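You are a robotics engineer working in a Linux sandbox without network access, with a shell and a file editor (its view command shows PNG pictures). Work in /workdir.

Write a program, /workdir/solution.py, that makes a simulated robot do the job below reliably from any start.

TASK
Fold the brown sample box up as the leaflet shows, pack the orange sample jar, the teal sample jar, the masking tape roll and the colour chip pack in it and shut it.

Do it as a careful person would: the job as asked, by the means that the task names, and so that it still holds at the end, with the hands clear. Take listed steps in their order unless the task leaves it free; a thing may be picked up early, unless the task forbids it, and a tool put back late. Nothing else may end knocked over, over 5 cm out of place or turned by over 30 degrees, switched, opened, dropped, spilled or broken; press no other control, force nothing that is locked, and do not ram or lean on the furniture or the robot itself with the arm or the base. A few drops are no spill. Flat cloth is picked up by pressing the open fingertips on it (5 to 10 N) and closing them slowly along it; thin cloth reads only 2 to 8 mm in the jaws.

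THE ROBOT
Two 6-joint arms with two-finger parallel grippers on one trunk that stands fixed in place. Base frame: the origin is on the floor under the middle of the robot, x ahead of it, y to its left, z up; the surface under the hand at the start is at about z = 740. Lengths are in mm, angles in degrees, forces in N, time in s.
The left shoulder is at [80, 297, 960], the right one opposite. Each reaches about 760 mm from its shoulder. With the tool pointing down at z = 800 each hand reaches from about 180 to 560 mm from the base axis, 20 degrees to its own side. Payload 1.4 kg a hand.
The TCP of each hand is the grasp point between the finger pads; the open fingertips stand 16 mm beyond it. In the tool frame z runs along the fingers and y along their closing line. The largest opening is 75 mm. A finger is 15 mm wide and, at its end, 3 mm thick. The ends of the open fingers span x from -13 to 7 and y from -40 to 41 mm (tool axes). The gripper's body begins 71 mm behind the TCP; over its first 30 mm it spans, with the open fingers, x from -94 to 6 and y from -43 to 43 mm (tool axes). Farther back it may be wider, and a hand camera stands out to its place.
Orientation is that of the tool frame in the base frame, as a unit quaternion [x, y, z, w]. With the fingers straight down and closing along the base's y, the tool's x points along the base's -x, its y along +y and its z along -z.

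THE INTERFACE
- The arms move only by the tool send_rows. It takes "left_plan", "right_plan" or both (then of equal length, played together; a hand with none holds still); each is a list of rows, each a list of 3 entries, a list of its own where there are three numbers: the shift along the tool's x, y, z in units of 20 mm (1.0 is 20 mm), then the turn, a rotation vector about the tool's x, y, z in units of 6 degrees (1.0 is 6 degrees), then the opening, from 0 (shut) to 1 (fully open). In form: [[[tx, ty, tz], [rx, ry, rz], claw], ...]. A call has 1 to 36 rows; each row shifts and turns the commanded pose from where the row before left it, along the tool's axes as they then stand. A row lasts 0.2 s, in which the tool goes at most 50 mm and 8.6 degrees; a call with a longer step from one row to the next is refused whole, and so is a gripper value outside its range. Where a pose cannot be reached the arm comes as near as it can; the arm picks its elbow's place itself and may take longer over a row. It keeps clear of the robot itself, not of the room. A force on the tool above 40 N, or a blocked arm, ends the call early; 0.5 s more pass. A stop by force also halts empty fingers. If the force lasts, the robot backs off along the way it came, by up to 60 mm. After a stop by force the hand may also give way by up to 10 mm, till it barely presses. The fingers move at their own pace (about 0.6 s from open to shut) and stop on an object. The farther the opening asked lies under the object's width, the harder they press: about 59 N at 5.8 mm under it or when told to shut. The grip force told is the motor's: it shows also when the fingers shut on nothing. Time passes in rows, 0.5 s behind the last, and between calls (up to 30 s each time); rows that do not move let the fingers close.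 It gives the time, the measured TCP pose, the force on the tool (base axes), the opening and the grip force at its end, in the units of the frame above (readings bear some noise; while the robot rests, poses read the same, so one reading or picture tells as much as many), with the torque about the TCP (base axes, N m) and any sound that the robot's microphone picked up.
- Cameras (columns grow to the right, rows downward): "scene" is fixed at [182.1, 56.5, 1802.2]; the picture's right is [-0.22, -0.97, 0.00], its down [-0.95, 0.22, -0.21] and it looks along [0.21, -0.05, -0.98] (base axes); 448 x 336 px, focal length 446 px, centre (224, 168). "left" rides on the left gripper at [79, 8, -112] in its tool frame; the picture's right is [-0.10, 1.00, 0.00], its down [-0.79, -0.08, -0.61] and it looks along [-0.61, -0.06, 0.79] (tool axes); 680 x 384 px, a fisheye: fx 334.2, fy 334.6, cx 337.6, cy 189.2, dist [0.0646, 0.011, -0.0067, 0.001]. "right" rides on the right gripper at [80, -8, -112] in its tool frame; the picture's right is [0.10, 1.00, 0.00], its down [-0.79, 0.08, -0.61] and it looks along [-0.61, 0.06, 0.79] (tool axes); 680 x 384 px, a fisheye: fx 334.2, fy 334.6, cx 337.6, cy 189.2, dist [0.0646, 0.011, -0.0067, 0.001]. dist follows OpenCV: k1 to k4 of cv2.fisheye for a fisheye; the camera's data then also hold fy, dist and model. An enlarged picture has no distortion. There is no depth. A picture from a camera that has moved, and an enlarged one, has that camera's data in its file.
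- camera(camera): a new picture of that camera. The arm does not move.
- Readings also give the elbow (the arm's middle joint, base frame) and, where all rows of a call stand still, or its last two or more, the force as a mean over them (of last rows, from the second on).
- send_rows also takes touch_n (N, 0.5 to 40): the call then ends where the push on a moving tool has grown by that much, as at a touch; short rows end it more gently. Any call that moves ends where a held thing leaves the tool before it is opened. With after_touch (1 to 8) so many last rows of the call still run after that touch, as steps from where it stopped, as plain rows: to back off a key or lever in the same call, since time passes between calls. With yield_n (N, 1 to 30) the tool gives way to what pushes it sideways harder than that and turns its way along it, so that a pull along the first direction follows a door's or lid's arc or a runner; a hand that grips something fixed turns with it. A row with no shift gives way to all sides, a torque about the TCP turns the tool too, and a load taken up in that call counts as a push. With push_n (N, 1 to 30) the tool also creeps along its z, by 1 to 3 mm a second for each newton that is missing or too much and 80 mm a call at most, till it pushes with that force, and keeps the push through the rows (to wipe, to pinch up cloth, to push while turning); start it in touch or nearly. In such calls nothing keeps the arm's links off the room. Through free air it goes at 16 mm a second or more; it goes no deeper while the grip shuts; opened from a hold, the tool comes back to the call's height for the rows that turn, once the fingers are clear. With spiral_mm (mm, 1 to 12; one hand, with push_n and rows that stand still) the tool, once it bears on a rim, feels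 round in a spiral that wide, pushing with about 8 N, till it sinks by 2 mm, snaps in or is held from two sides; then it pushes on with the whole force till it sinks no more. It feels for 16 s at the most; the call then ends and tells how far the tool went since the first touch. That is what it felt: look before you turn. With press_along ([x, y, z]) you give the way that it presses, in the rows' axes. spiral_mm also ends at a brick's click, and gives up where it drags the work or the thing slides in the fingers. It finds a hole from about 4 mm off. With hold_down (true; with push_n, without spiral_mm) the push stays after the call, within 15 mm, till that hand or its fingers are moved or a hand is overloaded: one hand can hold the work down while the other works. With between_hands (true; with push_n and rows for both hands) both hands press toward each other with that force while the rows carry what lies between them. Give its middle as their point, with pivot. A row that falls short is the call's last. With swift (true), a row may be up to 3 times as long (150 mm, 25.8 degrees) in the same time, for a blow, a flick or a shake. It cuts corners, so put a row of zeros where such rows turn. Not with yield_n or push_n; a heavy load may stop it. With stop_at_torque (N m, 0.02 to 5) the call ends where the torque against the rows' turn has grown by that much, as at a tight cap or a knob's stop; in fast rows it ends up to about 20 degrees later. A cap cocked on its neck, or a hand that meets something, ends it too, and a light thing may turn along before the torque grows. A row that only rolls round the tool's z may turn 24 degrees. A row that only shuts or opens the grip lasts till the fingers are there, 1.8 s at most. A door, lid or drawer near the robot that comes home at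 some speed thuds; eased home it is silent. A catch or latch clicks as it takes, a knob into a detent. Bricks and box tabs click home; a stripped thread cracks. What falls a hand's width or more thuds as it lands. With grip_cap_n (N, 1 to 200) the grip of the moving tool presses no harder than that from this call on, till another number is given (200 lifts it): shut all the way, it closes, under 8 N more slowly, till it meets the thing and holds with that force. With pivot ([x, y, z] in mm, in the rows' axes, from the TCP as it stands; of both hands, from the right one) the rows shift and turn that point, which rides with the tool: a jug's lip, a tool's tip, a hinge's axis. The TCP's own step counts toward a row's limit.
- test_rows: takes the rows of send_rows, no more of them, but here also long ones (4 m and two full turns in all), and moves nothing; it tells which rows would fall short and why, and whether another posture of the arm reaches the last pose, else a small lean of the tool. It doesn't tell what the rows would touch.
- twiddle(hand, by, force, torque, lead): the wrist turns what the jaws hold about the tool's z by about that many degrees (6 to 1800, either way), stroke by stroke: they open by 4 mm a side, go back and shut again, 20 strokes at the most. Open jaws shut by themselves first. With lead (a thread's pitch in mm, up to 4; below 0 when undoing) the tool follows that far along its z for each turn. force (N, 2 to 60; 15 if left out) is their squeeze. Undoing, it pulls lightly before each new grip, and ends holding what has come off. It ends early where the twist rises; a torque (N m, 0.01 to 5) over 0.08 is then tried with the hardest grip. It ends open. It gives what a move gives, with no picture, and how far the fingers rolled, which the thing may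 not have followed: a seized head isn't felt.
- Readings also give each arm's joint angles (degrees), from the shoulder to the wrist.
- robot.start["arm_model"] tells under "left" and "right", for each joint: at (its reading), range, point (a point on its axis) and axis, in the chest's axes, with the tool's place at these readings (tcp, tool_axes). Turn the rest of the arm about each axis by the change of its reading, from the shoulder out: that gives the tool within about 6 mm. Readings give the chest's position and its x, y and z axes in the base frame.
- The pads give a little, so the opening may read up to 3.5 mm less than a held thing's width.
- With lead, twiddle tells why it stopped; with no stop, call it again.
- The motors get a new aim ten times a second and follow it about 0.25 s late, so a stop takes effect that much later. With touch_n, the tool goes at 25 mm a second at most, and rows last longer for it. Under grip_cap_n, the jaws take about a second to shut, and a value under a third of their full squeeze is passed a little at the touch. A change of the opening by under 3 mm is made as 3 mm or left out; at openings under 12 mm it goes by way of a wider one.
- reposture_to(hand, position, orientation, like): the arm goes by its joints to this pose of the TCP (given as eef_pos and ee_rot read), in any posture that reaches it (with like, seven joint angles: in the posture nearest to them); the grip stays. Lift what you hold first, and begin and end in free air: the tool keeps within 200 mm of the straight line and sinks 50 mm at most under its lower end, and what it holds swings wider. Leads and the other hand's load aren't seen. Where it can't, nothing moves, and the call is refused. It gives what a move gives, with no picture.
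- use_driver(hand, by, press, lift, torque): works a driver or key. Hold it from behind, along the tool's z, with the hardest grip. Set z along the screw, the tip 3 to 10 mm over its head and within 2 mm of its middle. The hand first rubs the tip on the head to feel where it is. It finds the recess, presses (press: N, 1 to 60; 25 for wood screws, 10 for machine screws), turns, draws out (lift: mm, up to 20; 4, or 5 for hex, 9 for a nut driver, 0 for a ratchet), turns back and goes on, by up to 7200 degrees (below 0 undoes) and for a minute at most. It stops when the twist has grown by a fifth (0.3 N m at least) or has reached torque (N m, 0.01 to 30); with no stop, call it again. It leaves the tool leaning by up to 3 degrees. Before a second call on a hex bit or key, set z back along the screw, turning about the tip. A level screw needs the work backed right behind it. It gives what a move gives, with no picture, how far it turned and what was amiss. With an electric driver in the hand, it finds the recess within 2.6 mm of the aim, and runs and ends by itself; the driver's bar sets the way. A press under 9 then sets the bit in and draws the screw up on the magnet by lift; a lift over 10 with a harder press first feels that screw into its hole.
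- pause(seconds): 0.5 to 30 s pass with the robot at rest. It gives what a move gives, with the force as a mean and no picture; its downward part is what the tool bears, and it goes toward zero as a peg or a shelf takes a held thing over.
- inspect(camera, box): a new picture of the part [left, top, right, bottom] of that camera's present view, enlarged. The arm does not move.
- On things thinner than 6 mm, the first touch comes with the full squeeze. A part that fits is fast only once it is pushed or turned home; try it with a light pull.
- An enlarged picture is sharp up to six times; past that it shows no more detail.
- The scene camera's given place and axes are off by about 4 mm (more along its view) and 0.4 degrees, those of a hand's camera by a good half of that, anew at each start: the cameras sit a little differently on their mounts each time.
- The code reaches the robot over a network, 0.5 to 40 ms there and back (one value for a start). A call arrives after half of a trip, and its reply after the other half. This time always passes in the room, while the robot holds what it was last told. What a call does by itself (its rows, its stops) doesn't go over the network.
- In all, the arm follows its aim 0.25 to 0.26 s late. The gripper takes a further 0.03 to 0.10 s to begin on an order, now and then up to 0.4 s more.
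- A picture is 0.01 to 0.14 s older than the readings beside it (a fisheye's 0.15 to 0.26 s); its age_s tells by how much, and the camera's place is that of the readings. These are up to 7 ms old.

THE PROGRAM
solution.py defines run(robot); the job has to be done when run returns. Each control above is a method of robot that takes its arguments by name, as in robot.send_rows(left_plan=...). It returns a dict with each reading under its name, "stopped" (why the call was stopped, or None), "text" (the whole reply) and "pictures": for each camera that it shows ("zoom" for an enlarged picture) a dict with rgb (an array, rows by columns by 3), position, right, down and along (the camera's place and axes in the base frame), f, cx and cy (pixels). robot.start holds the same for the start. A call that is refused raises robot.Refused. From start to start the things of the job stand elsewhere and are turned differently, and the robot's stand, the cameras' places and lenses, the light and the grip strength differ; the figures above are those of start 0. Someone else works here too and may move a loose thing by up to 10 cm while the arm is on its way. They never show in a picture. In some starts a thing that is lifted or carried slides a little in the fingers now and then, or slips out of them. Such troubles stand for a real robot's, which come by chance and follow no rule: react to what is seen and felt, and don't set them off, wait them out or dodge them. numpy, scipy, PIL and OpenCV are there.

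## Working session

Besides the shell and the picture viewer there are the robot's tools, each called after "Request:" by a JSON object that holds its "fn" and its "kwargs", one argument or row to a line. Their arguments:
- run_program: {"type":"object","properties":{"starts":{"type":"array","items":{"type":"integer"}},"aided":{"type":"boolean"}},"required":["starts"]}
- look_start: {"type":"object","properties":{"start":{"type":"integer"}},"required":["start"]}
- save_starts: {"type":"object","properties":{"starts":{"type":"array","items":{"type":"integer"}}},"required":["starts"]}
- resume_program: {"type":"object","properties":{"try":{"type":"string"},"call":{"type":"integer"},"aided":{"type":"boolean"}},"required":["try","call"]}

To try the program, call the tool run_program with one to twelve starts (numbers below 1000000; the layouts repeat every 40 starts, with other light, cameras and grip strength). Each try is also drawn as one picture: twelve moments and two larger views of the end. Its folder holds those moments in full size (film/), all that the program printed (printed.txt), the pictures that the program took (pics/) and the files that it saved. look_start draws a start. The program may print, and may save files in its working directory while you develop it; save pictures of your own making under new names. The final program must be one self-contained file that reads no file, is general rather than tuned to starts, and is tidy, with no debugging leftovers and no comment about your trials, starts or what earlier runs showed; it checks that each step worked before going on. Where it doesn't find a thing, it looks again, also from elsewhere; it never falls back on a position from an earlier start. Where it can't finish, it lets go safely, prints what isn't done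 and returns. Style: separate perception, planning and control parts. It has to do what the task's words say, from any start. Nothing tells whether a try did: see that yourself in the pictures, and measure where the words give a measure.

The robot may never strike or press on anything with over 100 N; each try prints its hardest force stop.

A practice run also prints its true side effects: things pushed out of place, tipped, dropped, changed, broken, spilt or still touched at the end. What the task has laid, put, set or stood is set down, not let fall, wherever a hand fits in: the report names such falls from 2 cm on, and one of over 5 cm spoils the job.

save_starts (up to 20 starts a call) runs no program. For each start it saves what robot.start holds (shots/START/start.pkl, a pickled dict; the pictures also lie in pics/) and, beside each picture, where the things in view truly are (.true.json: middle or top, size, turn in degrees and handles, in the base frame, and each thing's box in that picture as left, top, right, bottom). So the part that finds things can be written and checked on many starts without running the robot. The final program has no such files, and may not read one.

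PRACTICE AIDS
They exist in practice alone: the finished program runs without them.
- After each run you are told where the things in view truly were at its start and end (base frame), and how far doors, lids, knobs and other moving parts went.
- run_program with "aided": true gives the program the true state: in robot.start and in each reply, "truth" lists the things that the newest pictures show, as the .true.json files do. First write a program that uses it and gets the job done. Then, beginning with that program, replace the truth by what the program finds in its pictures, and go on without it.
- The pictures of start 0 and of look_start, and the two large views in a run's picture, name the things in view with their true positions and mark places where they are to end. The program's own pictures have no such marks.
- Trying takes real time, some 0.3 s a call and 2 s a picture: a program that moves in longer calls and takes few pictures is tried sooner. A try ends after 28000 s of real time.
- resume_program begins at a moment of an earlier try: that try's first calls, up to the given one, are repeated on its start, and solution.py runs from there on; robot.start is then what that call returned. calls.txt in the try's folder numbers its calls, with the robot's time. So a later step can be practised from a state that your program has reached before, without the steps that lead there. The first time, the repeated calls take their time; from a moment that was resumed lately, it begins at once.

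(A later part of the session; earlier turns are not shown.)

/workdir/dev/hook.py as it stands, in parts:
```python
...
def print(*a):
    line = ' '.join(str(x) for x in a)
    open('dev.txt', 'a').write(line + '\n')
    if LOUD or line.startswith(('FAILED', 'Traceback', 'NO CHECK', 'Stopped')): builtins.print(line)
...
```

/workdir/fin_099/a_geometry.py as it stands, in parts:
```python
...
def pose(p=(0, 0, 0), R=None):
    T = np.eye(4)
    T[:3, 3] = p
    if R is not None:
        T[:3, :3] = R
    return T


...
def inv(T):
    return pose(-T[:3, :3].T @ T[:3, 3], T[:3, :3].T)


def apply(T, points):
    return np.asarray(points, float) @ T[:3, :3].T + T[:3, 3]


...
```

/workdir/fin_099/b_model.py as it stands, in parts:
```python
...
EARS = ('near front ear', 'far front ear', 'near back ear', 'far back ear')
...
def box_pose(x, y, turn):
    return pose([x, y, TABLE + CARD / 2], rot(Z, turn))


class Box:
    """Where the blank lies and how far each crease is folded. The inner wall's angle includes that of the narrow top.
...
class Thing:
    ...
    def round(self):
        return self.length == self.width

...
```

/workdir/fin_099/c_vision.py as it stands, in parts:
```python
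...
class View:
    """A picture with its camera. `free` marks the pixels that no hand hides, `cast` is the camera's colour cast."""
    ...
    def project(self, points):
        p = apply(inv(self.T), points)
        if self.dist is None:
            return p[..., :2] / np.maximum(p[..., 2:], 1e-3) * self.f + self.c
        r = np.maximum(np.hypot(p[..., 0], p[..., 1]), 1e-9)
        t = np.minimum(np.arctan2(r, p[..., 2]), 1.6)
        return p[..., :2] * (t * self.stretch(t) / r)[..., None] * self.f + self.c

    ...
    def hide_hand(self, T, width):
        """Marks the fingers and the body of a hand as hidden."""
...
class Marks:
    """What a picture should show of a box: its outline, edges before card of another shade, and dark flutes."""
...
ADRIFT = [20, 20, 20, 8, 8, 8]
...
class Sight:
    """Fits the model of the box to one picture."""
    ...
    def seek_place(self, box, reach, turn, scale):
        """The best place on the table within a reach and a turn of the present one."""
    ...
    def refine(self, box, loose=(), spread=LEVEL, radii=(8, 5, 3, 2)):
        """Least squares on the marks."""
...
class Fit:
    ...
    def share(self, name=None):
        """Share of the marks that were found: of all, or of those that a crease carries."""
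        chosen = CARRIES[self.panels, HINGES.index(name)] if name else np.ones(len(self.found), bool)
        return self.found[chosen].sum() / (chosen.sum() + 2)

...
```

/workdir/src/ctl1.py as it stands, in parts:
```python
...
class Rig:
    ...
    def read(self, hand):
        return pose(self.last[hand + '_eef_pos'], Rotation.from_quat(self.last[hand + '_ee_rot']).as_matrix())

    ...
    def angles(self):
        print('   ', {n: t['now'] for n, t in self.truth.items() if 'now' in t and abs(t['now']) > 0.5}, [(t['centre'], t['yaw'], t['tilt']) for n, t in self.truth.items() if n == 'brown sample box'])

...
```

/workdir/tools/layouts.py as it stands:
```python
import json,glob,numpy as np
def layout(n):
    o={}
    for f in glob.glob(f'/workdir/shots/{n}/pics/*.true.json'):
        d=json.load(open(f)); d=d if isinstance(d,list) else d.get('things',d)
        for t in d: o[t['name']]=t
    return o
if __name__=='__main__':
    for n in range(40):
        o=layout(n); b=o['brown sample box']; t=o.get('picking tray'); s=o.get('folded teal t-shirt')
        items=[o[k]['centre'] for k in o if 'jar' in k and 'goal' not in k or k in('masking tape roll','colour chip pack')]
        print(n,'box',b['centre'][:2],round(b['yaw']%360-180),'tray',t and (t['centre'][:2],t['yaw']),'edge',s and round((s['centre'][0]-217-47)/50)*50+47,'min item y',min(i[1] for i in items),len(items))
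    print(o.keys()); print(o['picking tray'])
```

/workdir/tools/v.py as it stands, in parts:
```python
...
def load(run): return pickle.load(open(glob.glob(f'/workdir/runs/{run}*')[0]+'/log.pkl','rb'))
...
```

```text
truly, at the start (base frame, mm): brown sample box middle [423.0, -177.0, 741.0], turned -167.0 degrees; orange sample jar middle [389.0, 228.0, 759.0], turned -100.0 degrees; brown sample box inside top [423.0, -178.0, 743.0], turned -167.0 degrees; teal sample jar middle [376.0, 153.0, 759.0], turned -100.0 degrees; masking tape roll middle [477.0, 210.0, 753.0], turned 170.0 degrees; colour chip pack middle [464.0, 135.0, 753.0], turned -100.0 degrees; brown sample box right front ear middle [282.0, -94.0, 741.0], turned to -0.0 degrees (shut 90.0, open 0.0); brown sample box right side middle [308.0, -204.0, 741.0], turned to 0.0 degrees (shut 90.0, open 0.0); brown sample box front wall middle [397.0, -66.0, 741.0], turned to -0.0 degrees (shut 90.0, open 0.0); brown sample box wall top middle [390.0, -37.0, 741.0], turned to 0.0 degrees (shut 90.0, open 0.0); picking tray middle [430.0, 182.0, 747.0], turned -100.0 degrees; brown sample box inner wall middle [384.0, -9.0, 741.0], turned to 0.0 degrees (shut 90.0, open 0.0); folded teal t-shirt middle [414.0, 428.0, 792.0], turned -90.0 degrees; brown sample box right back ear middle [333.0, -313.0, 741.0], turned to 0.0 degrees (shut 90.0, open 0.0); folded teal t-shirt middle [427.0, 427.0, 771.0], turned -89.0 degrees; brown sample box left front ear middle [512.0, -40.0, 741.0], turned to -0.0 degrees (shut 90.0, open 0.0)
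truly, at the end (base frame, mm): brown sample box middle [388.0, -91.0, 741.0], turned 174.0 degrees; orange sample jar middle [396.0, -136.0, 758.0], turned 154.0 degrees; teal sample jar middle [341.0, -129.0, 758.0], turned -47.0 degrees; masking tape roll middle [433.0, -68.0, 752.0], turned 143.0 degrees; colour chip pack middle [357.0, -59.0, 752.0], turned -155.0 degrees; folded teal t-shirt middle [414.0, 428.0, 792.0], turned -90.0 degrees; folded teal t-shirt middle [427.0, 427.0, 771.0], turned -89.0 degrees; folded teal t-shirt middle [418.0, 430.0, 750.0], turned -91.0 degrees; mini roller sleeve middle [267.0, -671.0, 770.0], turned 180.0 degrees; sanding block middle [357.0, -625.0, 758.0], turned -90.0 degrees; stencil brush middle [267.0, -729.0, 781.0], turned 180.0 degrees; pink tape roll middle [267.0, -796.0, 749.0], turned 180.0 degrees; picking tray middle [430.0, 182.0, 747.0], turned -100.0 degrees; brown sample box right back ear middle [317.0, -167.0, 768.0], turned to 89.6 degrees (shut 90.0, open 0.0); brown sample box back wall middle [378.0, -178.0, 768.0], turned to 87.8 degrees (shut 90.0, open 0.0); wooden caddy middle [478.0, -825.0, 775.0], turned -90.0 degrees
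truly, parts that move: brown sample box right front ear turns from 90 (shut) to 0 (open) degrees: -0 at the start, -27.9 to 146.8 on the way, 89.6 at the end; brown sample box right side turns from 90 (shut) to 0 (open) degrees: 0 at the start, 0 to 146.9 on the way, 89.7 at the end; brown sample box front wall turns from 90 (shut) to 0 (open) degrees: -0 at the start, -0.2 to 90.6 on the way, 89.5 at the end; brown sample box wall top turns from 90 (shut) to 0 (open) degrees: 0 at the start, -0.5 to 90.2 on the way, 86.8 at the end; brown sample box inner wall turns from 90 (shut) to 0 (open) degrees: 0 at the start, 0 to 124.1 on the way, 92.4 at the end; brown sample box right back ear turns from 90 (shut) to 0 (open) degrees: 0 at the start, -27.9 to 145.8 on the way, 89.6 at the end; brown sample box left front ear turns from 90 (shut) to 0 (open) degrees: -0 at the start, -27.8 to 146.1 on the way, 89.6 at the end; brown sample box back wall turns from 90 (shut) to 0 (open) degrees: 0 at the start, -0.6 to 90.5 on the way, 87.8 at the end

start 218: the program ran to its end; ended at 2026 s after 997 calls; force stops 2, the hardest at 48 N; side effects: none; picture: runs/099_start218/film.png
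truly, at the start (base frame, mm): brown sample box middle [348.0, -145.0, 741.0], turned -151.0 degrees; orange sample jar middle [350.0, 206.0, 759.0], turned -87.0 degrees; brown sample box inside top [349.0, -147.0, 743.0], turned -151.0 degrees; teal sample jar middle [354.0, 130.0, 759.0], turned -87.0 degrees; masking tape roll middle [440.0, 208.0, 753.0], turned -177.0 degrees; colour chip pack middle [444.0, 132.0, 753.0], turned -87.0 degrees; brown sample box right front ear middle [190.0, -103.0, 741.0], turned to -0.0 degrees (shut 90.0, open 0.0); brown sample box front wall middle [294.0, -46.0, 741.0], turned to -0.0 degrees (shut 90.0, open 0.0); brown sample box wall top middle [279.0, -19.0, 741.0], turned to 0.0 degrees (shut 90.0, open 0.0); brown sample box right side middle [244.0, -202.0, 741.0], turned to 0.0 degrees (shut 90.0, open 0.0); brown sample box inner wall middle [265.0, 6.0, 741.0], turned to 0.0 degrees (shut 90.0, open 0.0); picking tray middle [400.0, 170.0, 747.0], turned -87.0 degrees; brown sample box left front ear middle [397.0, 10.0, 741.0], turned to -0.0 degrees (shut 90.0, open 0.0); brown sample box left side middle [452.0, -88.0, 741.0], turned to 0.0 degrees (shut 90.0, open 0.0); brown sample box right back ear middle [298.0, -300.0, 741.0], turned to 0.0 degrees (shut 90.0, open 0.0); brown sample box back wall middle [402.0, -244.0, 741.0], turned to -0.0 degrees (shut 90.0, open 0.0)
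truly, at the end (base frame, mm): brown sample box middle [361.0, -134.0, 741.0], turned -179.0 degrees; orange sample jar middle [378.0, -177.0, 758.0], turned -86.0 degrees; brown sample box inside top [361.0, -136.0, 743.0], turned -179.0 degrees; teal sample jar middle [315.0, -175.0, 758.0], turned -89.0 degrees; masking tape roll middle [400.0, -107.0, 752.0], turned 137.0 degrees; colour chip pack middle [323.0, -112.0, 752.0], turned -149.0 degrees; folded teal t-shirt middle [414.0, 428.0, 792.0], turned -90.0 degrees; folded teal t-shirt middle [427.0, 427.0, 771.0], turned -89.0 degrees; mini roller sleeve middle [267.0, -671.0, 770.0], turned -180.0 degrees; sanding block middle [357.0, -625.0, 758.0], turned -90.0 degrees; folded teal t-shirt middle [418.0, 430.0, 750.0], turned -91.0 degrees; stencil brush middle [267.0, -729.0, 781.0], turned -180.0 degrees; pink tape roll middle [267.0, -796.0, 749.0], turned -180.0 degrees; brown sample box right back ear middle [299.0, -218.0, 768.0], turned to 89.5 degrees (shut 90.0, open 0.0); brown sample box back wall middle [361.0, -222.0, 768.0], turned to 87.7 degrees (shut 90.0, open 0.0); picking tray middle [400.0, 170.0, 747.0], turned -87.0 degrees
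truly, parts that move: brown sample box right front ear turns from 90 (shut) to 0 (open) degrees: -0 at the start, -48.5 to 146.2 on the way, 89.6 at the end; brown sample box front wall turns from 90 (shut) to 0 (open) degrees: -0 at the start, -0.1 to 90.6 on the way, 89.5 at the end; brown sample box wall top turns from 90 (shut) to 0 (open) degrees: 0 at the start, -0.4 to 93.5 on the way, 90.1 at the end; brown sample box right side turns from 90 (shut) to 0 (open) degrees: 0 at the start, 0 to 152.2 on the way, 89.7 at the end; brown sample box inner wall turns from 90 (shut) to 0 (open) degrees: 0 at the start, 0 to 109.3 on the way, 89.1 at the end; brown sample box left front ear turns from 90 (shut) to 0 (open) degrees: -0 at the start, -28 to 144.9 on the way, 89.6 at the end; brown sample box left side turns from 90 (shut) to 0 (open) degrees: 0 at the start, 0 to 148.3 on the way, 89.7 at the end; brown sample box right back ear turns from 90 (shut) to 0 (open) degrees: 0 at the start, -48.5 to 141.5 on the way, 89.5 at the end

start 219: the program ran to its end; ended at 1757 s after 828 calls; force stops 0; side effects: none; picture: runs/099_start219/film.png
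truly, at the start (base frame, mm): brown sample box middle [432.0, -148.0, 741.0], turned 179.0 degrees; orange sample jar middle [400.0, 226.0, 759.0], turned -99.0 degrees; brown sample box inside top [432.0, -150.0, 743.0], turned 179.0 degrees; teal sample jar middle [389.0, 151.0, 759.0], turned -99.0 degrees; masking tape roll middle [489.0, 210.0, 753.0], turned 171.0 degrees; colour chip pack middle [478.0, 135.0, 753.0], turned -99.0 degrees; brown sample box right side middle [313.0, -146.0, 741.0], turned to 0.0 degrees (shut 90.0, open 0.0); brown sample box right front ear middle [315.0, -34.0, 741.0], turned to -0.0 degrees (shut 90.0, open 0.0); picking tray middle [442.0, 181.0, 747.0], turned -99.0 degrees; brown sample box right back ear middle [312.0, -259.0, 741.0], turned to 0.0 degrees (shut 90.0, open 0.0); brown sample box inner wall middle [434.0, 24.0, 741.0], turned to 0.0 degrees (shut 90.0, open 0.0); brown sample box front wall middle [433.0, -35.0, 741.0], turned to -0.0 degrees (shut 90.0, open 0.0); brown sample box wall top middle [434.0, -5.0, 741.0], turned to 0.0 degrees (shut 90.0, open 0.0); folded teal t-shirt middle [414.0, 428.0, 792.0], turned -90.0 degrees; folded teal t-shirt middle [427.0, 427.0, 771.0], turned -89.0 degrees; brown sample box back wall middle [430.0, -261.0, 742.0], turned to 0.0 degrees (shut 90.0, open 0.0)
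truly, at the end (base frame, mm): brown sample box middle [360.0, -89.0, 741.0], turned -176.0 degrees; orange sample jar middle [374.0, -131.0, 758.0], turned -135.0 degrees; brown sample box inside top [360.0, -90.0, 743.0], turned -176.0 degrees; teal sample jar middle [318.0, -133.0, 758.0], turned -74.0 degrees; masking tape roll middle [395.0, -63.0, 752.0], turned -2.0 degrees; colour chip pack middle [322.0, -70.0, 752.0], turned -146.0 degrees; folded teal t-shirt middle [414.0, 428.0, 792.0], turned -90.0 degrees; folded teal t-shirt middle [427.0, 427.0, 771.0], turned -89.0 degrees; mini roller sleeve middle [267.0, -671.0, 770.0], turned 180.0 degrees; folded teal t-shirt middle [418.0, 430.0, 750.0], turned -91.0 degrees; sanding block middle [357.0, -625.0, 758.0], turned -90.0 degrees; stencil brush middle [267.0, -729.0, 781.0], turned 180.0 degrees; pink tape roll middle [267.0, -796.0, 749.0], turned 180.0 degrees; picking tray middle [442.0, 181.0, 747.0], turned -99.0 degrees; brown sample box right back ear middle [303.0, -176.0, 768.0], turned to 89.5 degrees (shut 90.0, open 0.0); brown sample box back wall middle [366.0, -176.0, 768.0], turned to 87.9 degrees (shut 90.0, open 0.0)
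truly, parts that move: brown sample box right side turns from 90 (shut) to 0 (open) degrees: 0 at the start, 0 to 148.3 on the way, 89.7 at the end; brown sample box right front ear turns from 90 (shut) to 0 (open) degrees: -0 at the start, -27.8 to 143.3 on the way, 89.6 at the end; brown sample box right back ear turns from 90 (shut) to 0 (open) degrees: 0 at the start, -28.2 to 147.1 on the way, 89.5 at the end; brown sample box inner wall turns from 90 (shut) to 0 (open) degrees: 0 at the start, 0 to 125.5 on the way, 91.3 at the end; brown sample box front wall turns from 90 (shut) to 0 (open) degrees: -0 at the start, -0.1 to 90.8 on the way, 89.5 at the end; brown sample box wall top turns from 90 (shut) to 0 (open) degrees: 0 at the start, -0.5 to 90.9 on the way, 87.9 at the end; brown sample box back wall turns from 90 (shut) to 0 (open) degrees: 0 at the start, -1 to 90.5 on the way, 87.9 at the end; brown sample box right lid wing turns from 90 (shut) to 0 (open) degrees: -0 at the start, -0 to 153.3 on the way, 90.8 at the end

start 221: the program ran to its end; ended at 1743 s after 860 calls; force stops 3, the hardest at 43 N; side effects: none; picture: runs/099_start221/film.png
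truly, at the start (base frame, mm): brown sample box middle [396.0, -242.0, 741.0], turned 157.0 degrees; orange sample jar middle [322.0, 130.0, 759.0], turned -85.0 degrees; brown sample box inside top [395.0, -243.0, 743.0], turned 157.0 degrees; teal sample jar middle [329.0, 55.0, 759.0], turned -85.0 degrees; masking tape roll middle [412.0, 136.0, 753.0], turned -175.0 degrees; colour chip pack middle [418.0, 61.0, 753.0], turned -85.0 degrees; brown sample box right side middle [287.0, -196.0, 741.0], turned to 0.0 degrees (shut 90.0, open 0.0); brown sample box right front ear middle [330.0, -92.0, 741.0], turned to -0.0 degrees (shut 90.0, open 0.0); picking tray middle [373.0, 97.0, 747.0], turned -85.0 degrees; brown sample box right back ear middle [243.0, -300.0, 741.0], turned to 0.0 degrees (shut 90.0, open 0.0); brown sample box front wall middle [439.0, -137.0, 741.0], turned to -0.0 degrees (shut 90.0, open 0.0); brown sample box wall top middle [451.0, -109.0, 741.0], turned to -0.0 degrees (shut 90.0, open 0.0); brown sample box back wall middle [352.0, -346.0, 741.0], turned to -0.0 degrees (shut 90.0, open 0.0); brown sample box inner wall middle [462.0, -82.0, 741.0], turned to -0.0 degrees (shut 90.0, open 0.0); brown sample box right lid wing middle [210.0, -407.0, 741.0], turned to 0.0 degrees (shut 90.0, open 0.0); brown sample box left side middle [505.0, -287.0, 741.0], turned to 0.0 degrees (shut 90.0, open 0.0)
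truly, at the end (base frame, mm): brown sample box middle [435.0, -171.0, 741.0], turned 172.0 degrees; orange sample jar middle [434.0, -215.0, 758.0], turned -152.0 degrees; brown sample box inside top [435.0, -172.0, 743.0], turned 172.0 degrees; teal sample jar middle [379.0, -209.0, 758.0], turned -52.0 degrees; masking tape roll middle [468.0, -154.0, 752.0], turned 178.0 degrees; colour chip pack middle [406.0, -148.0, 752.0], turned 42.0 degrees; folded teal t-shirt middle [414.0, 328.0, 792.0], turned -90.0 degrees; folded teal t-shirt middle [427.0, 327.0, 771.0], turned -89.0 degrees; folded teal t-shirt middle [418.0, 330.0, 750.0], turned -91.0 degrees; mini roller sleeve middle [267.0, -771.0, 770.0], turned 180.0 degrees; sanding block middle [357.0, -725.0, 758.0], turned -90.0 degrees; stencil brush middle [267.0, -829.0, 781.0], turned 180.0 degrees; brown sample box right back ear middle [362.0, -245.0, 768.0], turned to 89.5 degrees (shut 90.0, open 0.0); brown sample box back wall middle [423.0, -257.0, 768.0], turned to 87.7 degrees (shut 90.0, open 0.0); picking tray middle [383.0, 93.0, 747.0], turned -87.0 degrees
truly, parts that move: brown sample box right side turns from 90 (shut) to 0 (open) degrees: 0 at the start, 0 to 146.9 on the way, 89.7 at the end; brown sample box right front ear turns from 90 (shut) to 0 (open) degrees: -0 at the start, -28 to 146.5 on the way, 89.6 at the end; brown sample box right back ear turns from 90 (shut) to 0 (open) degrees: 0 at the start, -28 to 145.4 on the way, 89.5 at the end; brown sample box front wall turns from 90 (shut) to 0 (open) degrees: -0 at the start, -0.1 to 90.7 on the way, 89.5 at the end; brown sample box wall top turns from 90 (shut) to 0 (open) degrees: -0 at the start, -0.5 to 91.8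 on the way, 88.1 at the end; brown sample box back wall turns from 90 (shut) to 0 (open) degrees: -0 at the start, -0.7 to 90.5 on the way, 87.7 at the end; brown sample box inner wall turns from 90 (shut) to 0 (open) degrees: -0 at the start, -0 to 121.5 on the way, 91.3 at the end; brown sample box right lid wing turns from 90 (shut) to 0 (open) degrees: 0 at the start, 0 to 150 on the way, 88.9 at the end

start 222: the program ran to its end; ended at 1785 s after 866 calls; force stops 0; side effects: none; picture: runs/099_start222/film.png
truly, at the start (base frame, mm): brown sample box middle [435.0, -171.0, 741.0], turned 166.0 degrees; orange sample jar middle [479.0, 208.0, 759.0], turned -86.0 degrees; brown sample box inside top [434.0, -173.0, 743.0], turned 166.0 degrees; teal sample jar middle [484.0, 132.0, 759.0], turned -86.0 degrees; masking tape roll middle [569.0, 212.0, 753.0], turned -176.0 degrees; colour chip pack middle [574.0, 136.0, 753.0], turned -86.0 degrees; brown sample box right side middle [320.0, -142.0, 741.0], turned to 0.0 degrees (shut 90.0, open 0.0); brown sample box right front ear middle [347.0, -33.0, 741.0], turned to -0.0 degrees (shut 90.0, open 0.0); brown sample box right back ear middle [293.0, -252.0, 741.0], turned to 0.0 degrees (shut 90.0, open 0.0); brown sample box front wall middle [462.0, -61.0, 741.0], turned to -0.0 degrees (shut 90.0, open 0.0); brown sample box wall top middle [469.0, -32.0, 741.0], turned to -0.0 degrees (shut 90.0, open 0.0); brown sample box inner wall middle [476.0, -4.0, 741.0], turned to -0.0 degrees (shut 90.0, open 0.0); brown sample box back wall middle [407.0, -281.0, 741.0], turned to -0.0 degrees (shut 90.0, open 0.0); picking tray middle [529.0, 173.0, 747.0], turned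 -86.0 degrees; brown sample box right lid wing middle [276.0, -363.0, 741.0], turned to 0.0 degrees (shut 90.0, open 0.0); folded teal t-shirt middle [464.0, 428.0, 792.0], turned -90.0 degrees
truly, at the end (base frame, mm): brown sample box middle [389.0, -77.0, 741.0], turned -176.0 degrees; orange sample jar middle [404.0, -121.0, 758.0], turned -83.0 degrees; brown sample box inside top [389.0, -78.0, 743.0], turned -176.0 degrees; teal sample jar middle [343.0, -122.0, 758.0], turned -104.0 degrees; masking tape roll middle [426.0, -48.0, 752.0], turned 167.0 degrees; colour chip pack middle [351.0, -56.0, 752.0], turned 174.0 degrees; folded teal t-shirt middle [464.0, 428.0, 792.0], turned -90.0 degrees; mini roller sleeve middle [317.0, -671.0, 770.0], turned -180.0 degrees; sanding block middle [407.0, -625.0, 758.0], turned -90.0 degrees; folded teal t-shirt middle [477.0, 427.0, 771.0], turned -89.0 degrees; stencil brush middle [317.0, -729.0, 781.0], turned -180.0 degrees; folded teal t-shirt middle [468.0, 430.0, 750.0], turned -91.0 degrees; pink tape roll middle [317.0, -796.0, 749.0], turned -180.0 degrees; brown sample box right back ear middle [332.0, -164.0, 768.0], turned to 89.5 degrees (shut 90.0, open 0.0); brown sample box back wall middle [395.0, -164.0, 768.0], turned to 87.8 degrees (shut 90.0, open 0.0)
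truly, parts that move: brown sample box right side turns from 90 (shut) to 0 (open) degrees: 0 at the start, 0 to 149.7 on the way, 89.7 at the end; brown sample box right front ear turns from 90 (shut) to 0 (open) degrees: -0 at the start, -39.2 to 145.2 on the way, 89.6 at the end; brown sample box right back ear turns from 90 (shut) to 0 (open) degrees: 0 at the start, -39.1 to 147 on the way, 89.5 at the end; brown sample box front wall turns from 90 (shut) to 0 (open) degrees: -0 at the start, -0.2 to 90.6 on the way, 89.5 at the end; brown sample box wall top turns from 90 (shut) to 0 (open) degrees: -0 at the start, -0.4 to 92.4 on the way, 90 at the end; brown sample box inner wall turns from 90 (shut) to 0 (open) degrees: -0 at the start, -0 to 109.2 on the way, 89.2 at the end; brown sample box back wall turns from 90 (shut) to 0 (open) degrees: -0 at the start, -1 to 90.5 on the way, 87.8 at the end; brown sample box right lid wing turns from 90 (shut) to 0 (open) degrees: 0 at the start, 0 to 153.2 on the way, 89.9 at the end

start 224: the program ran to its end; ended at 760 s after 365 calls; force stops 1, the hardest at 40 N; side effects: none; picture: runs/099_start224/film.png
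truly, at the start (base frame, mm): brown sample box middle [518.0, -185.0, 741.0], turned 177.0 degrees; orange sample jar middle [426.0, 165.0, 759.0], turned -84.0 degrees; brown sample box inside top [518.0, -187.0, 743.0], turned 177.0 degrees; teal sample jar middle [434.0, 89.0, 759.0], turned -84.0 degrees; masking tape roll middle [516.0, 173.0, 753.0], turned -174.0 degrees; colour chip pack middle [524.0, 97.0, 753.0], turned -84.0 degrees; brown sample box right side middle [400.0, -179.0, 741.0], turned to 0.0 degrees (shut 90.0, open 0.0); brown sample box right front ear middle [406.0, -66.0, 741.0], turned to -0.0 degrees (shut 90.0, open 0.0); brown sample box right back ear middle [394.0, -291.0, 741.0], turned to 0.0 degrees (shut 90.0, open 0.0); folded teal t-shirt middle [514.0, 378.0, 792.0], turned -90.0 degrees; folded teal t-shirt middle [527.0, 377.0, 771.0], turned -89.0 degrees; brown sample box front wall middle [524.0, -72.0, 741.0], turned to -0.0 degrees (shut 90.0, open 0.0); folded teal t-shirt middle [518.0, 380.0, 750.0], turned -91.0 degrees; brown sample box wall top middle [526.0, -42.0, 741.0], turned to -0.0 degrees (shut 90.0, open 0.0); brown sample box back wall middle [511.0, -298.0, 741.0], turned to -0.0 degrees (shut 90.0, open 0.0); brown sample box inner wall middle [527.0, -13.0, 741.0], turned to -0.0 degrees (shut 90.0, open 0.0)
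truly, at the end (base frame, mm): brown sample box middle [17.0, -261.0, 75.0], turned 103.0 degrees; orange sample jar middle [426.0, 165.0, 759.0], turned -84.0 degrees; brown sample box inside top [18.0, -261.0, 73.0], turned 103.0 degrees; teal sample jar middle [434.0, 89.0, 759.0], turned -84.0 degrees; masking tape roll middle [516.0, 173.0, 753.0], turned -174.0 degrees; colour chip pack middle [524.0, 97.0, 753.0], turned -84.0 degrees; folded teal t-shirt middle [514.0, 378.0, 792.0], turned -90.0 degrees; folded teal t-shirt middle [527.0, 377.0, 771.0], turned -89.0 degrees; folded teal t-shirt middle [518.0, 380.0, 750.0], turned -91.0 degrees; mini roller sleeve middle [367.0, -721.0, 770.0], turned 180.0 degrees; stencil brush middle [367.0, -779.0, 781.0], turned 180.0 degrees; sanding block middle [457.0, -675.0, 758.0], turned -90.0 degrees; pink tape roll middle [367.0, -846.0, 749.0], turned 180.0 degrees; picking tray middle [478.0, 132.0, 747.0], turned -84.0 degrees
truly, parts that move: brown sample box right side turns from 90 (shut) to 0 (open) degrees: 0 at the start, 0 to 142.8 on the way, 85.1 at the end; brown sample box right front ear turns from 90 (shut) to 0 (open) degrees: -0 at the start, -18.4 to 44.5 on the way, 13.1 at the end; brown sample box right back ear turns from 90 (shut) to 0 (open) degrees: 0 at the start, -18.4 to 1.4 on the way, -5.1 at the end; brown sample box front wall turns from 90 (shut) to 0 (open) degrees: -0 at the start, -8.9 to 6.1 on the way, -3.4 at the end; brown sample box wall top turns from 90 (shut) to 0 (open) degrees: -0 at the start, -4.3 to 0.5 on the way, -0.8 at the end; brown sample box back wall turns from 90 (shut) to 0 (open) degrees: -0 at the start, -2.7 to 0.2 on the way, -1.8 at the end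; brown sample box inner wall turns from 90 (shut) to 0 (open) degrees: -0 at the start, -0 to 42.5 on the way, 16.4 at the end; brown sample box right lid wing turns from 90 (shut) to 0 (open) degrees: 0 at the start, 0 to 0.3 on the way, 0.3 at the end
Stopped because the box could not be made out. Not done: folding the ears in, locking the front wall, folding the wings, folding the tuck flap, raising the back wall, packing the things, shutting the lid.
```

View /workdir/runs/099_start224/film.png

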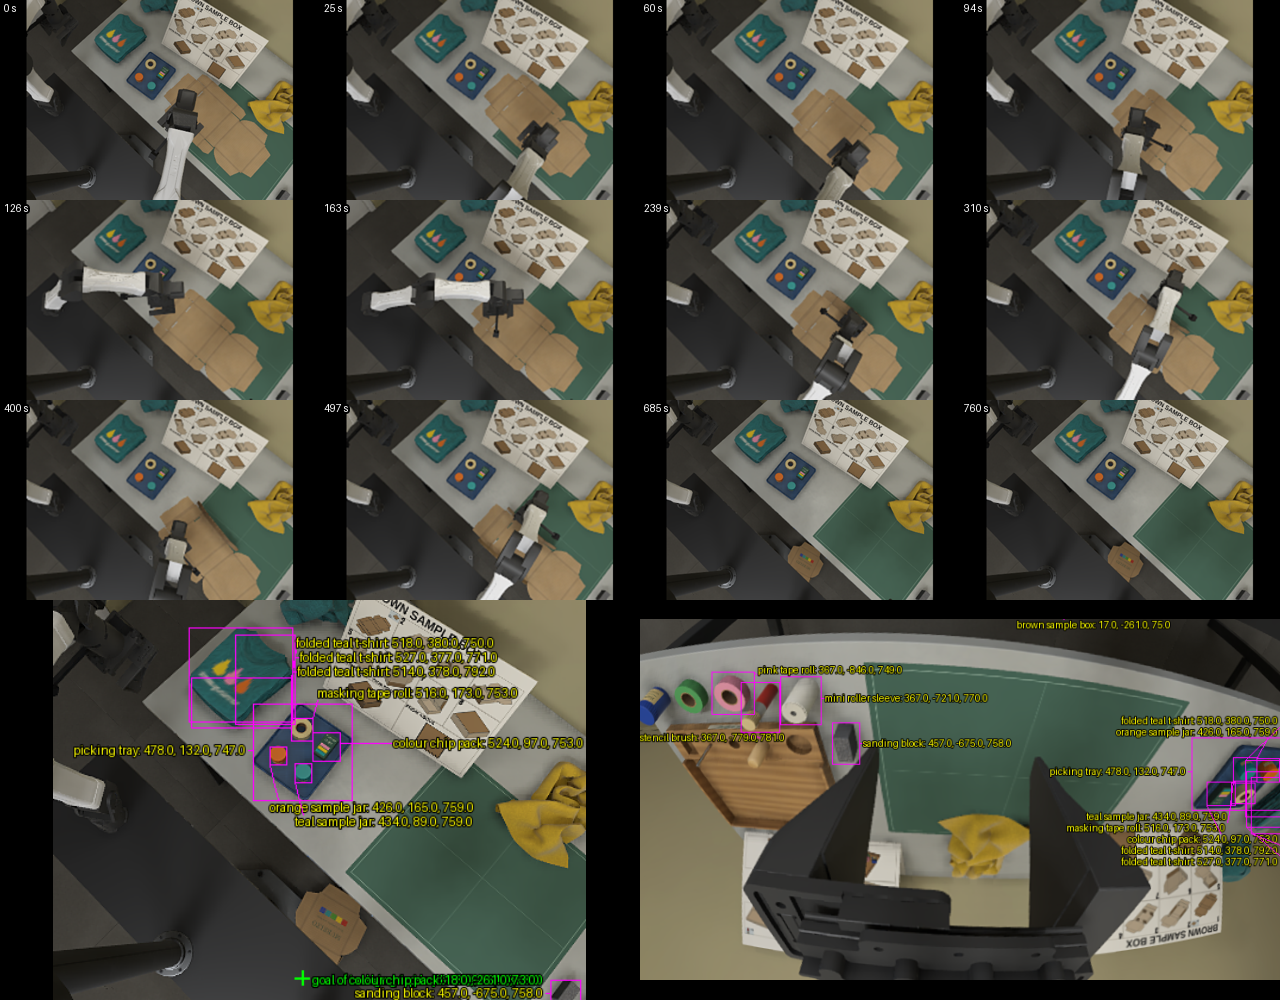

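```bash
cd /workdir; ls runs/099_start224; sed -n '296,345p' runs/099_start224/calls.txt | cut -c1-110; ls runs/099_start224/pics | grep png | tail -22 | tr '\n' ' '; cat tools/pics.py
```

```text
calls.txt
film
film.png
pics
printed.txt
solution.py
296 624.4 s camera
297 628.7 s send_rows
298 630.1 s pause
299 630.1 s camera
300 636.1 s send_rows
301 637.6 s pause
302 637.6 s camera
303 638.4 s send_rows
304 640.0 s send_rows
305 640.9 s send_rows
306 641.9 s send_rows
307 642.8 s send_rows
308 643.8 s send_rows
309 651.5 s send_rows
310 662.1 s pause
311 664.6 s send_rows
312 666.2 s send_rows
313 667.3 s send_rows
314 668.3 s send_rows
315 671.2 s send_rows
316 672.6 s pause
317 672.7 s camera
318 676.6 s send_rows
319 678.1 s pause
320 678.1 s camera
321 683.2 s send_rows
322 684.7 s pause
323 684.7 s camera
324 690.0 s send_rows
325 691.5 s pause
326 691.5 s camera
327 693.3 s send_rows
328 694.1 s send_rows
329 694.8 s send_rows
330 696.4 s send_rows
331 697.8 s pause
332 697.8 s camera
333 699.2 s reposture_to
334 700.7 s send_rows
335 701.5 s send_rows
336 702.2 s send_rows
337 704.0 s send_rows
338 705.4 s pause
339 705.4 s camera
340 706.6 s reposture_to
341 710.8 s send_rows
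342 714.9 s send_rows
343 716.3 s pause
344 716.4 s camera
345 719.9 s send_rows
270_right.png 285_right.png 288_right.png 302_right.png 306_right.png 322_right.png 325_right.png 339_right.png 342_right.png 345_right.png 361_right.png 364_right.png 367_scene.png 370_right.png 376_right.png 383_right.png 388_right.png 392_right.png 395_scene.png 399_right.png 405_right.png 409_right.png exec(open('tools/f.py').read())
import sys
def sheet(run,start,ns,out,cols=3,sc=0.62,over=False):
    F={f['n']:f for f in fits(run,start)}; ims=[]
    for n in ns:
        k=min(F,key=lambda m:abs(m-n)); f=F[k]; im=np.ascontiguousarray(f['view'].rgb[...,::-1]).copy()
        if over and hasattr(f['fit'],'box'):
            for p in Marks(f['view'],f['fit'].box).pixel: cv2.circle(im,p.round().astype(int).tolist(),1,(0,0,255),-1)
        cv2.putText(im,str(k),(5,22),0,0.8,(0,255,255),2); ims.append(cv2.resize(im,None,fx=sc,fy=sc,interpolation=cv2.INTER_AREA))
    while len(ims)%cols: ims.append(ims[0]*0)
    cv2.imwrite(out,np.vstack([np.hstack(ims[i:i+cols]) for i in range(0,len(ims),cols)]))
if __name__=='__main__':
    sheet(sys.argv[1],int(sys.argv[2]),[int(x) for x in sys.argv[4:]],'tmp/s.png',over=sys.argv[3]=='1')
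```

```bash
cd /workdir && paste <(grep camera runs/099_start224/calls.txt) <(ls runs/099_start224/pics | grep png | grep -v ^000) | sed -n '42,62p' | awk '{printf "%s@%s=%s  ",$1,$2,$5}'; cat > tmp/sheet.py <<'E'
import sys,cv2,glob,numpy as np
d=sys.argv[1]; ims=[]
for n in sys.argv[2:]:
    dd,n=(n.split(':') if ':' in n else (d,n))
    f=glob.glob(f'/workdir/runs/{dd}/pics/{int(n):03d}_*.png')[0]
    im=cv2.resize(cv2.imread(f),(420,237),interpolation=cv2.INTER_AREA); cv2.putText(im,dd[-3:]+':'+n,(4,16),0,0.55,(0,255,255),2); ims.append(im)
while len(ims)%3: ims.append(ims[0]*0)
cv2.imwrite('/workdir/tmp/s.png',np.vstack([np.hstack(ims[i:i+3]) for i in range(0,len(ims),3)]))
E
python3 tmp/sheet.py 099_start224 285 288 302 306 322 325 339 342 345 361 364 367
```

```text
211@436.6=247_right.png  229@473.2=267_right.png  232@487.8=270_right.png  246@507.1=285_right.png  249@513.5=288_right.png  262@547.1=302_right.png  265@560.3=306_right.png  280@595.8=322_right.png  283@601.0=325_right.png  296@624.4=339_right.png  299@630.1=342_right.png  302@637.6=345_right.png  317@672.7=361_right.png  320@678.1=364_right.png  323@684.7=367_scene.png  326@691.5=370_right.png  332@697.8=376_right.png  339@705.4=383_right.png  344@716.4=388_right.png  347@721.4=392_right.png  350@727.3=395_scene.png  
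```

View /workdir/tmp/s.png

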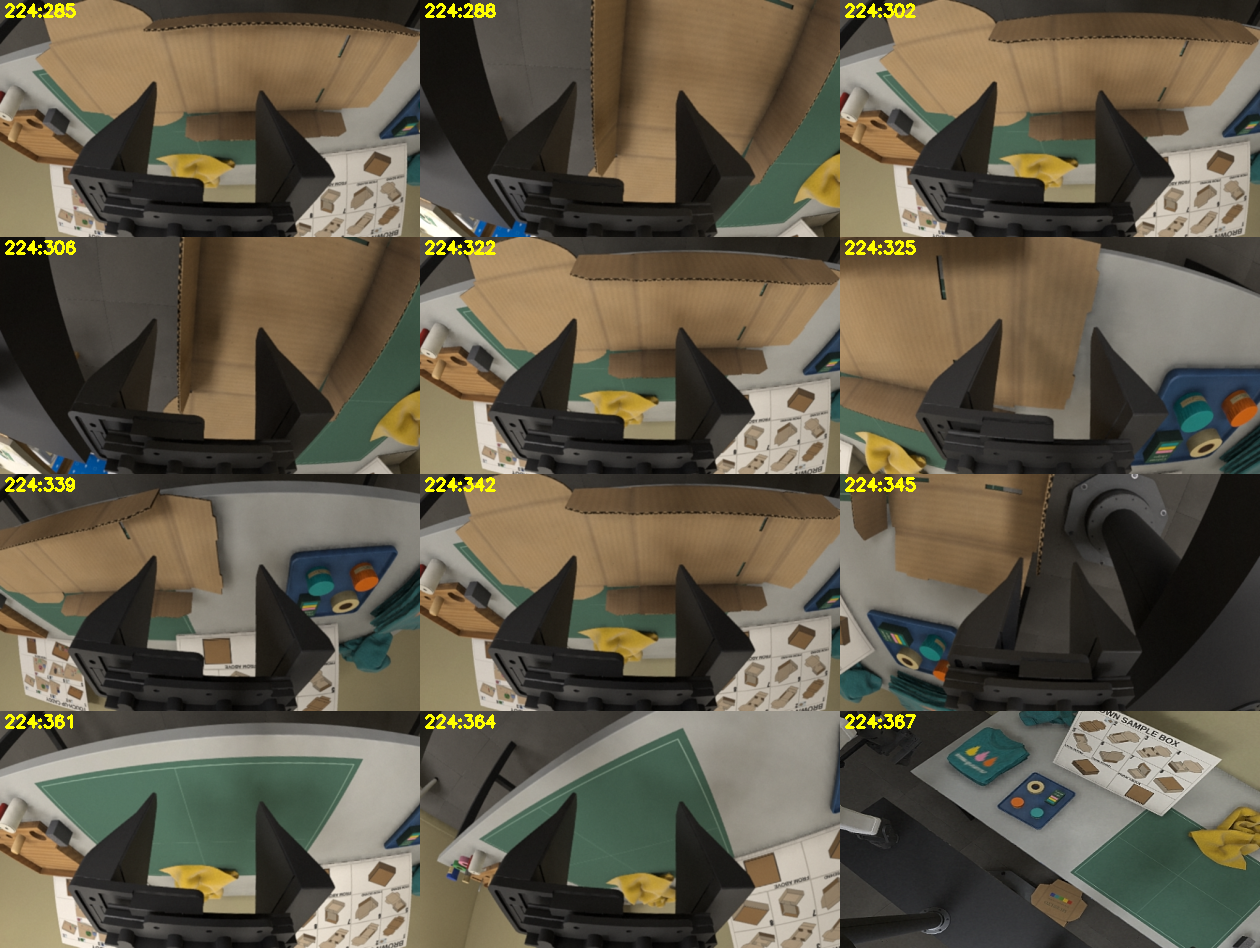

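```bash
cd /workdir && grep -n "def load" -A8 tools/v.py | head -14; cat > tmp/m224.py <<'E'
exec(open('/workdir/tools/f.py').read())
from PIL import Image
def pic(d,n):
    f=glob.glob(f'/workdir/runs/{d}/pics/{n:03d}_*.png')[0]; j=json.load(open(f[:-4]+'.json')); j['rgb']=np.array(Image.open(f).convert('RGB')); return j
ims=[]
for n in (339,342,345):
    j=pic('099_start224',n)
    if n==339: print({k:v for k,v in j.items() if k!='rgb'})
    v=View(j); mount=pose([80,-8,-112],Rotation.from_matrix(np.column_stack([[0.10,1,0],[-0.79,0.08,-0.61],[-0.61,0.06,0.79]])).as_matrix())
    v.hide_hand(v.T@inv(mount),75 if n!=345 else 36)
    s=Sight(v); b=Box(box_pose(375,-220,-3),{'near':86,'far':90,'inner':20})
    b=s.seek_place(s.seek_place(b,100,20,12),25,6,6)
    f=s.refine(b,['near','far','inner',*EARS],spread=ADRIFT,radii=(24,16,10,6,4,3,2))
    print(n,f.share(),f.box.place,f.box.B[2,3],{k:round(a) for k,a in f.box.angles.items() if abs(a)>2})
    im=np.ascontiguousarray(v.rgb[...,::-1]).copy()
    for u,c in ((-91.5,(0,0,255)),(-111.5,(255,0,0))):
        for p in v.project(apply(f.box.B,[[u,vv,-1.5] for vv in range(150,420,10)])): cv2.circle(im,p.round().astype(int).tolist(),1,c,-1)
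    for p in Marks(v,f.box).pixel: cv2.circle(im,p.round().astype(int).tolist(),1,(0,255,0),-1)
    ims.append(im)
cv2.imwrite('/workdir/tmp/s.png',np.hstack([ims[0],ims[2]]))
E
python3 tmp/m224.py
```

```text
4:def load(run): return pickle.load(open(glob.glob(f'/workdir/runs/{run}*')[0]+'/log.pkl','rb'))
5-def tcp(st,h): return pose(st[h+'_eef_pos'],Rotation.from_quat(st[h+'_ee_rot']).as_matrix())
6-NAMES = {'right side': 'near', 'left side': 'far', 'front wall': 'front', 'wall top': 'top', 'inner wall': 'inner', 'back wall': 'back', 'lid': 'lid', 'tuck flap': 'flap'}
7-def myname(n): n=n.replace('brown sample box ',''); return NAMES.get(n) or n.replace('right', 'near').replace('left', 'far').replace('lid wing', 'wing').replace('lid ', '')
8-def overlay(view,box,fit=None):
9-    im=view.rgb[:,:,::-1].copy(); im[view.free<0.5]//=2; im=cv2.resize(im,None,fx=2,fy=2,interpolation=cv2.INTER_CUBIC)
10-    m=Marks(view,box)
11-    for p,fl in zip(m.pixel,m.kind): cv2.circle(im,tuple(((p*2+0.5)*8).astype(int)),10,[(0,255,0),(255,255,0),(255,0,255)][fl],-1,cv2.LINE_AA,3)
12-    return im
{'position': [188.4, -54.0, 937.4], 'right': [0.0822, 0.9922, -0.0943], 'down': [0.6084, 0.0249, 0.7932], 'along': [0.7894, -0.1226, -0.6016], 'f': 334.2, 'cx': 337.6, 'cy': 189.2, 'fy': 334.6, 'dist': [0.0646, 0.011, -0.0067, 0.001], 'model': 'fisheye', 'age_s': 0.179}
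339 0.9375 (np.float64(376.73782412048683), np.float64(-271.09698235357786), np.float64(1.371494110333379)) 736.6847380005834 {'inner': 19, 'far': 88, 'far front ear': -10, 'far back ear': -11, 'near': 84, 'near front ear': -6, 'near back ear': -6}
342 0.9333333333333333 (np.float64(362.3762709398706), np.float64(-244.36894168162783), np.float64(1.7259110444928456)) 727.4860096111065 {'inner': 19, 'far': 88, 'far front ear': -10, 'far back ear': -11, 'near': 84, 'near front ear': -6, 'near back ear': -6}
345 0.875 (np.float64(375.6104282354154), np.float64(-264.9099511112122), np.float64(0.7194899737654651)) 733.9915761119827 {'inner': 19, 'far': 86, 'far front ear': -9, 'near': 88, 'near front ear': -6}
```

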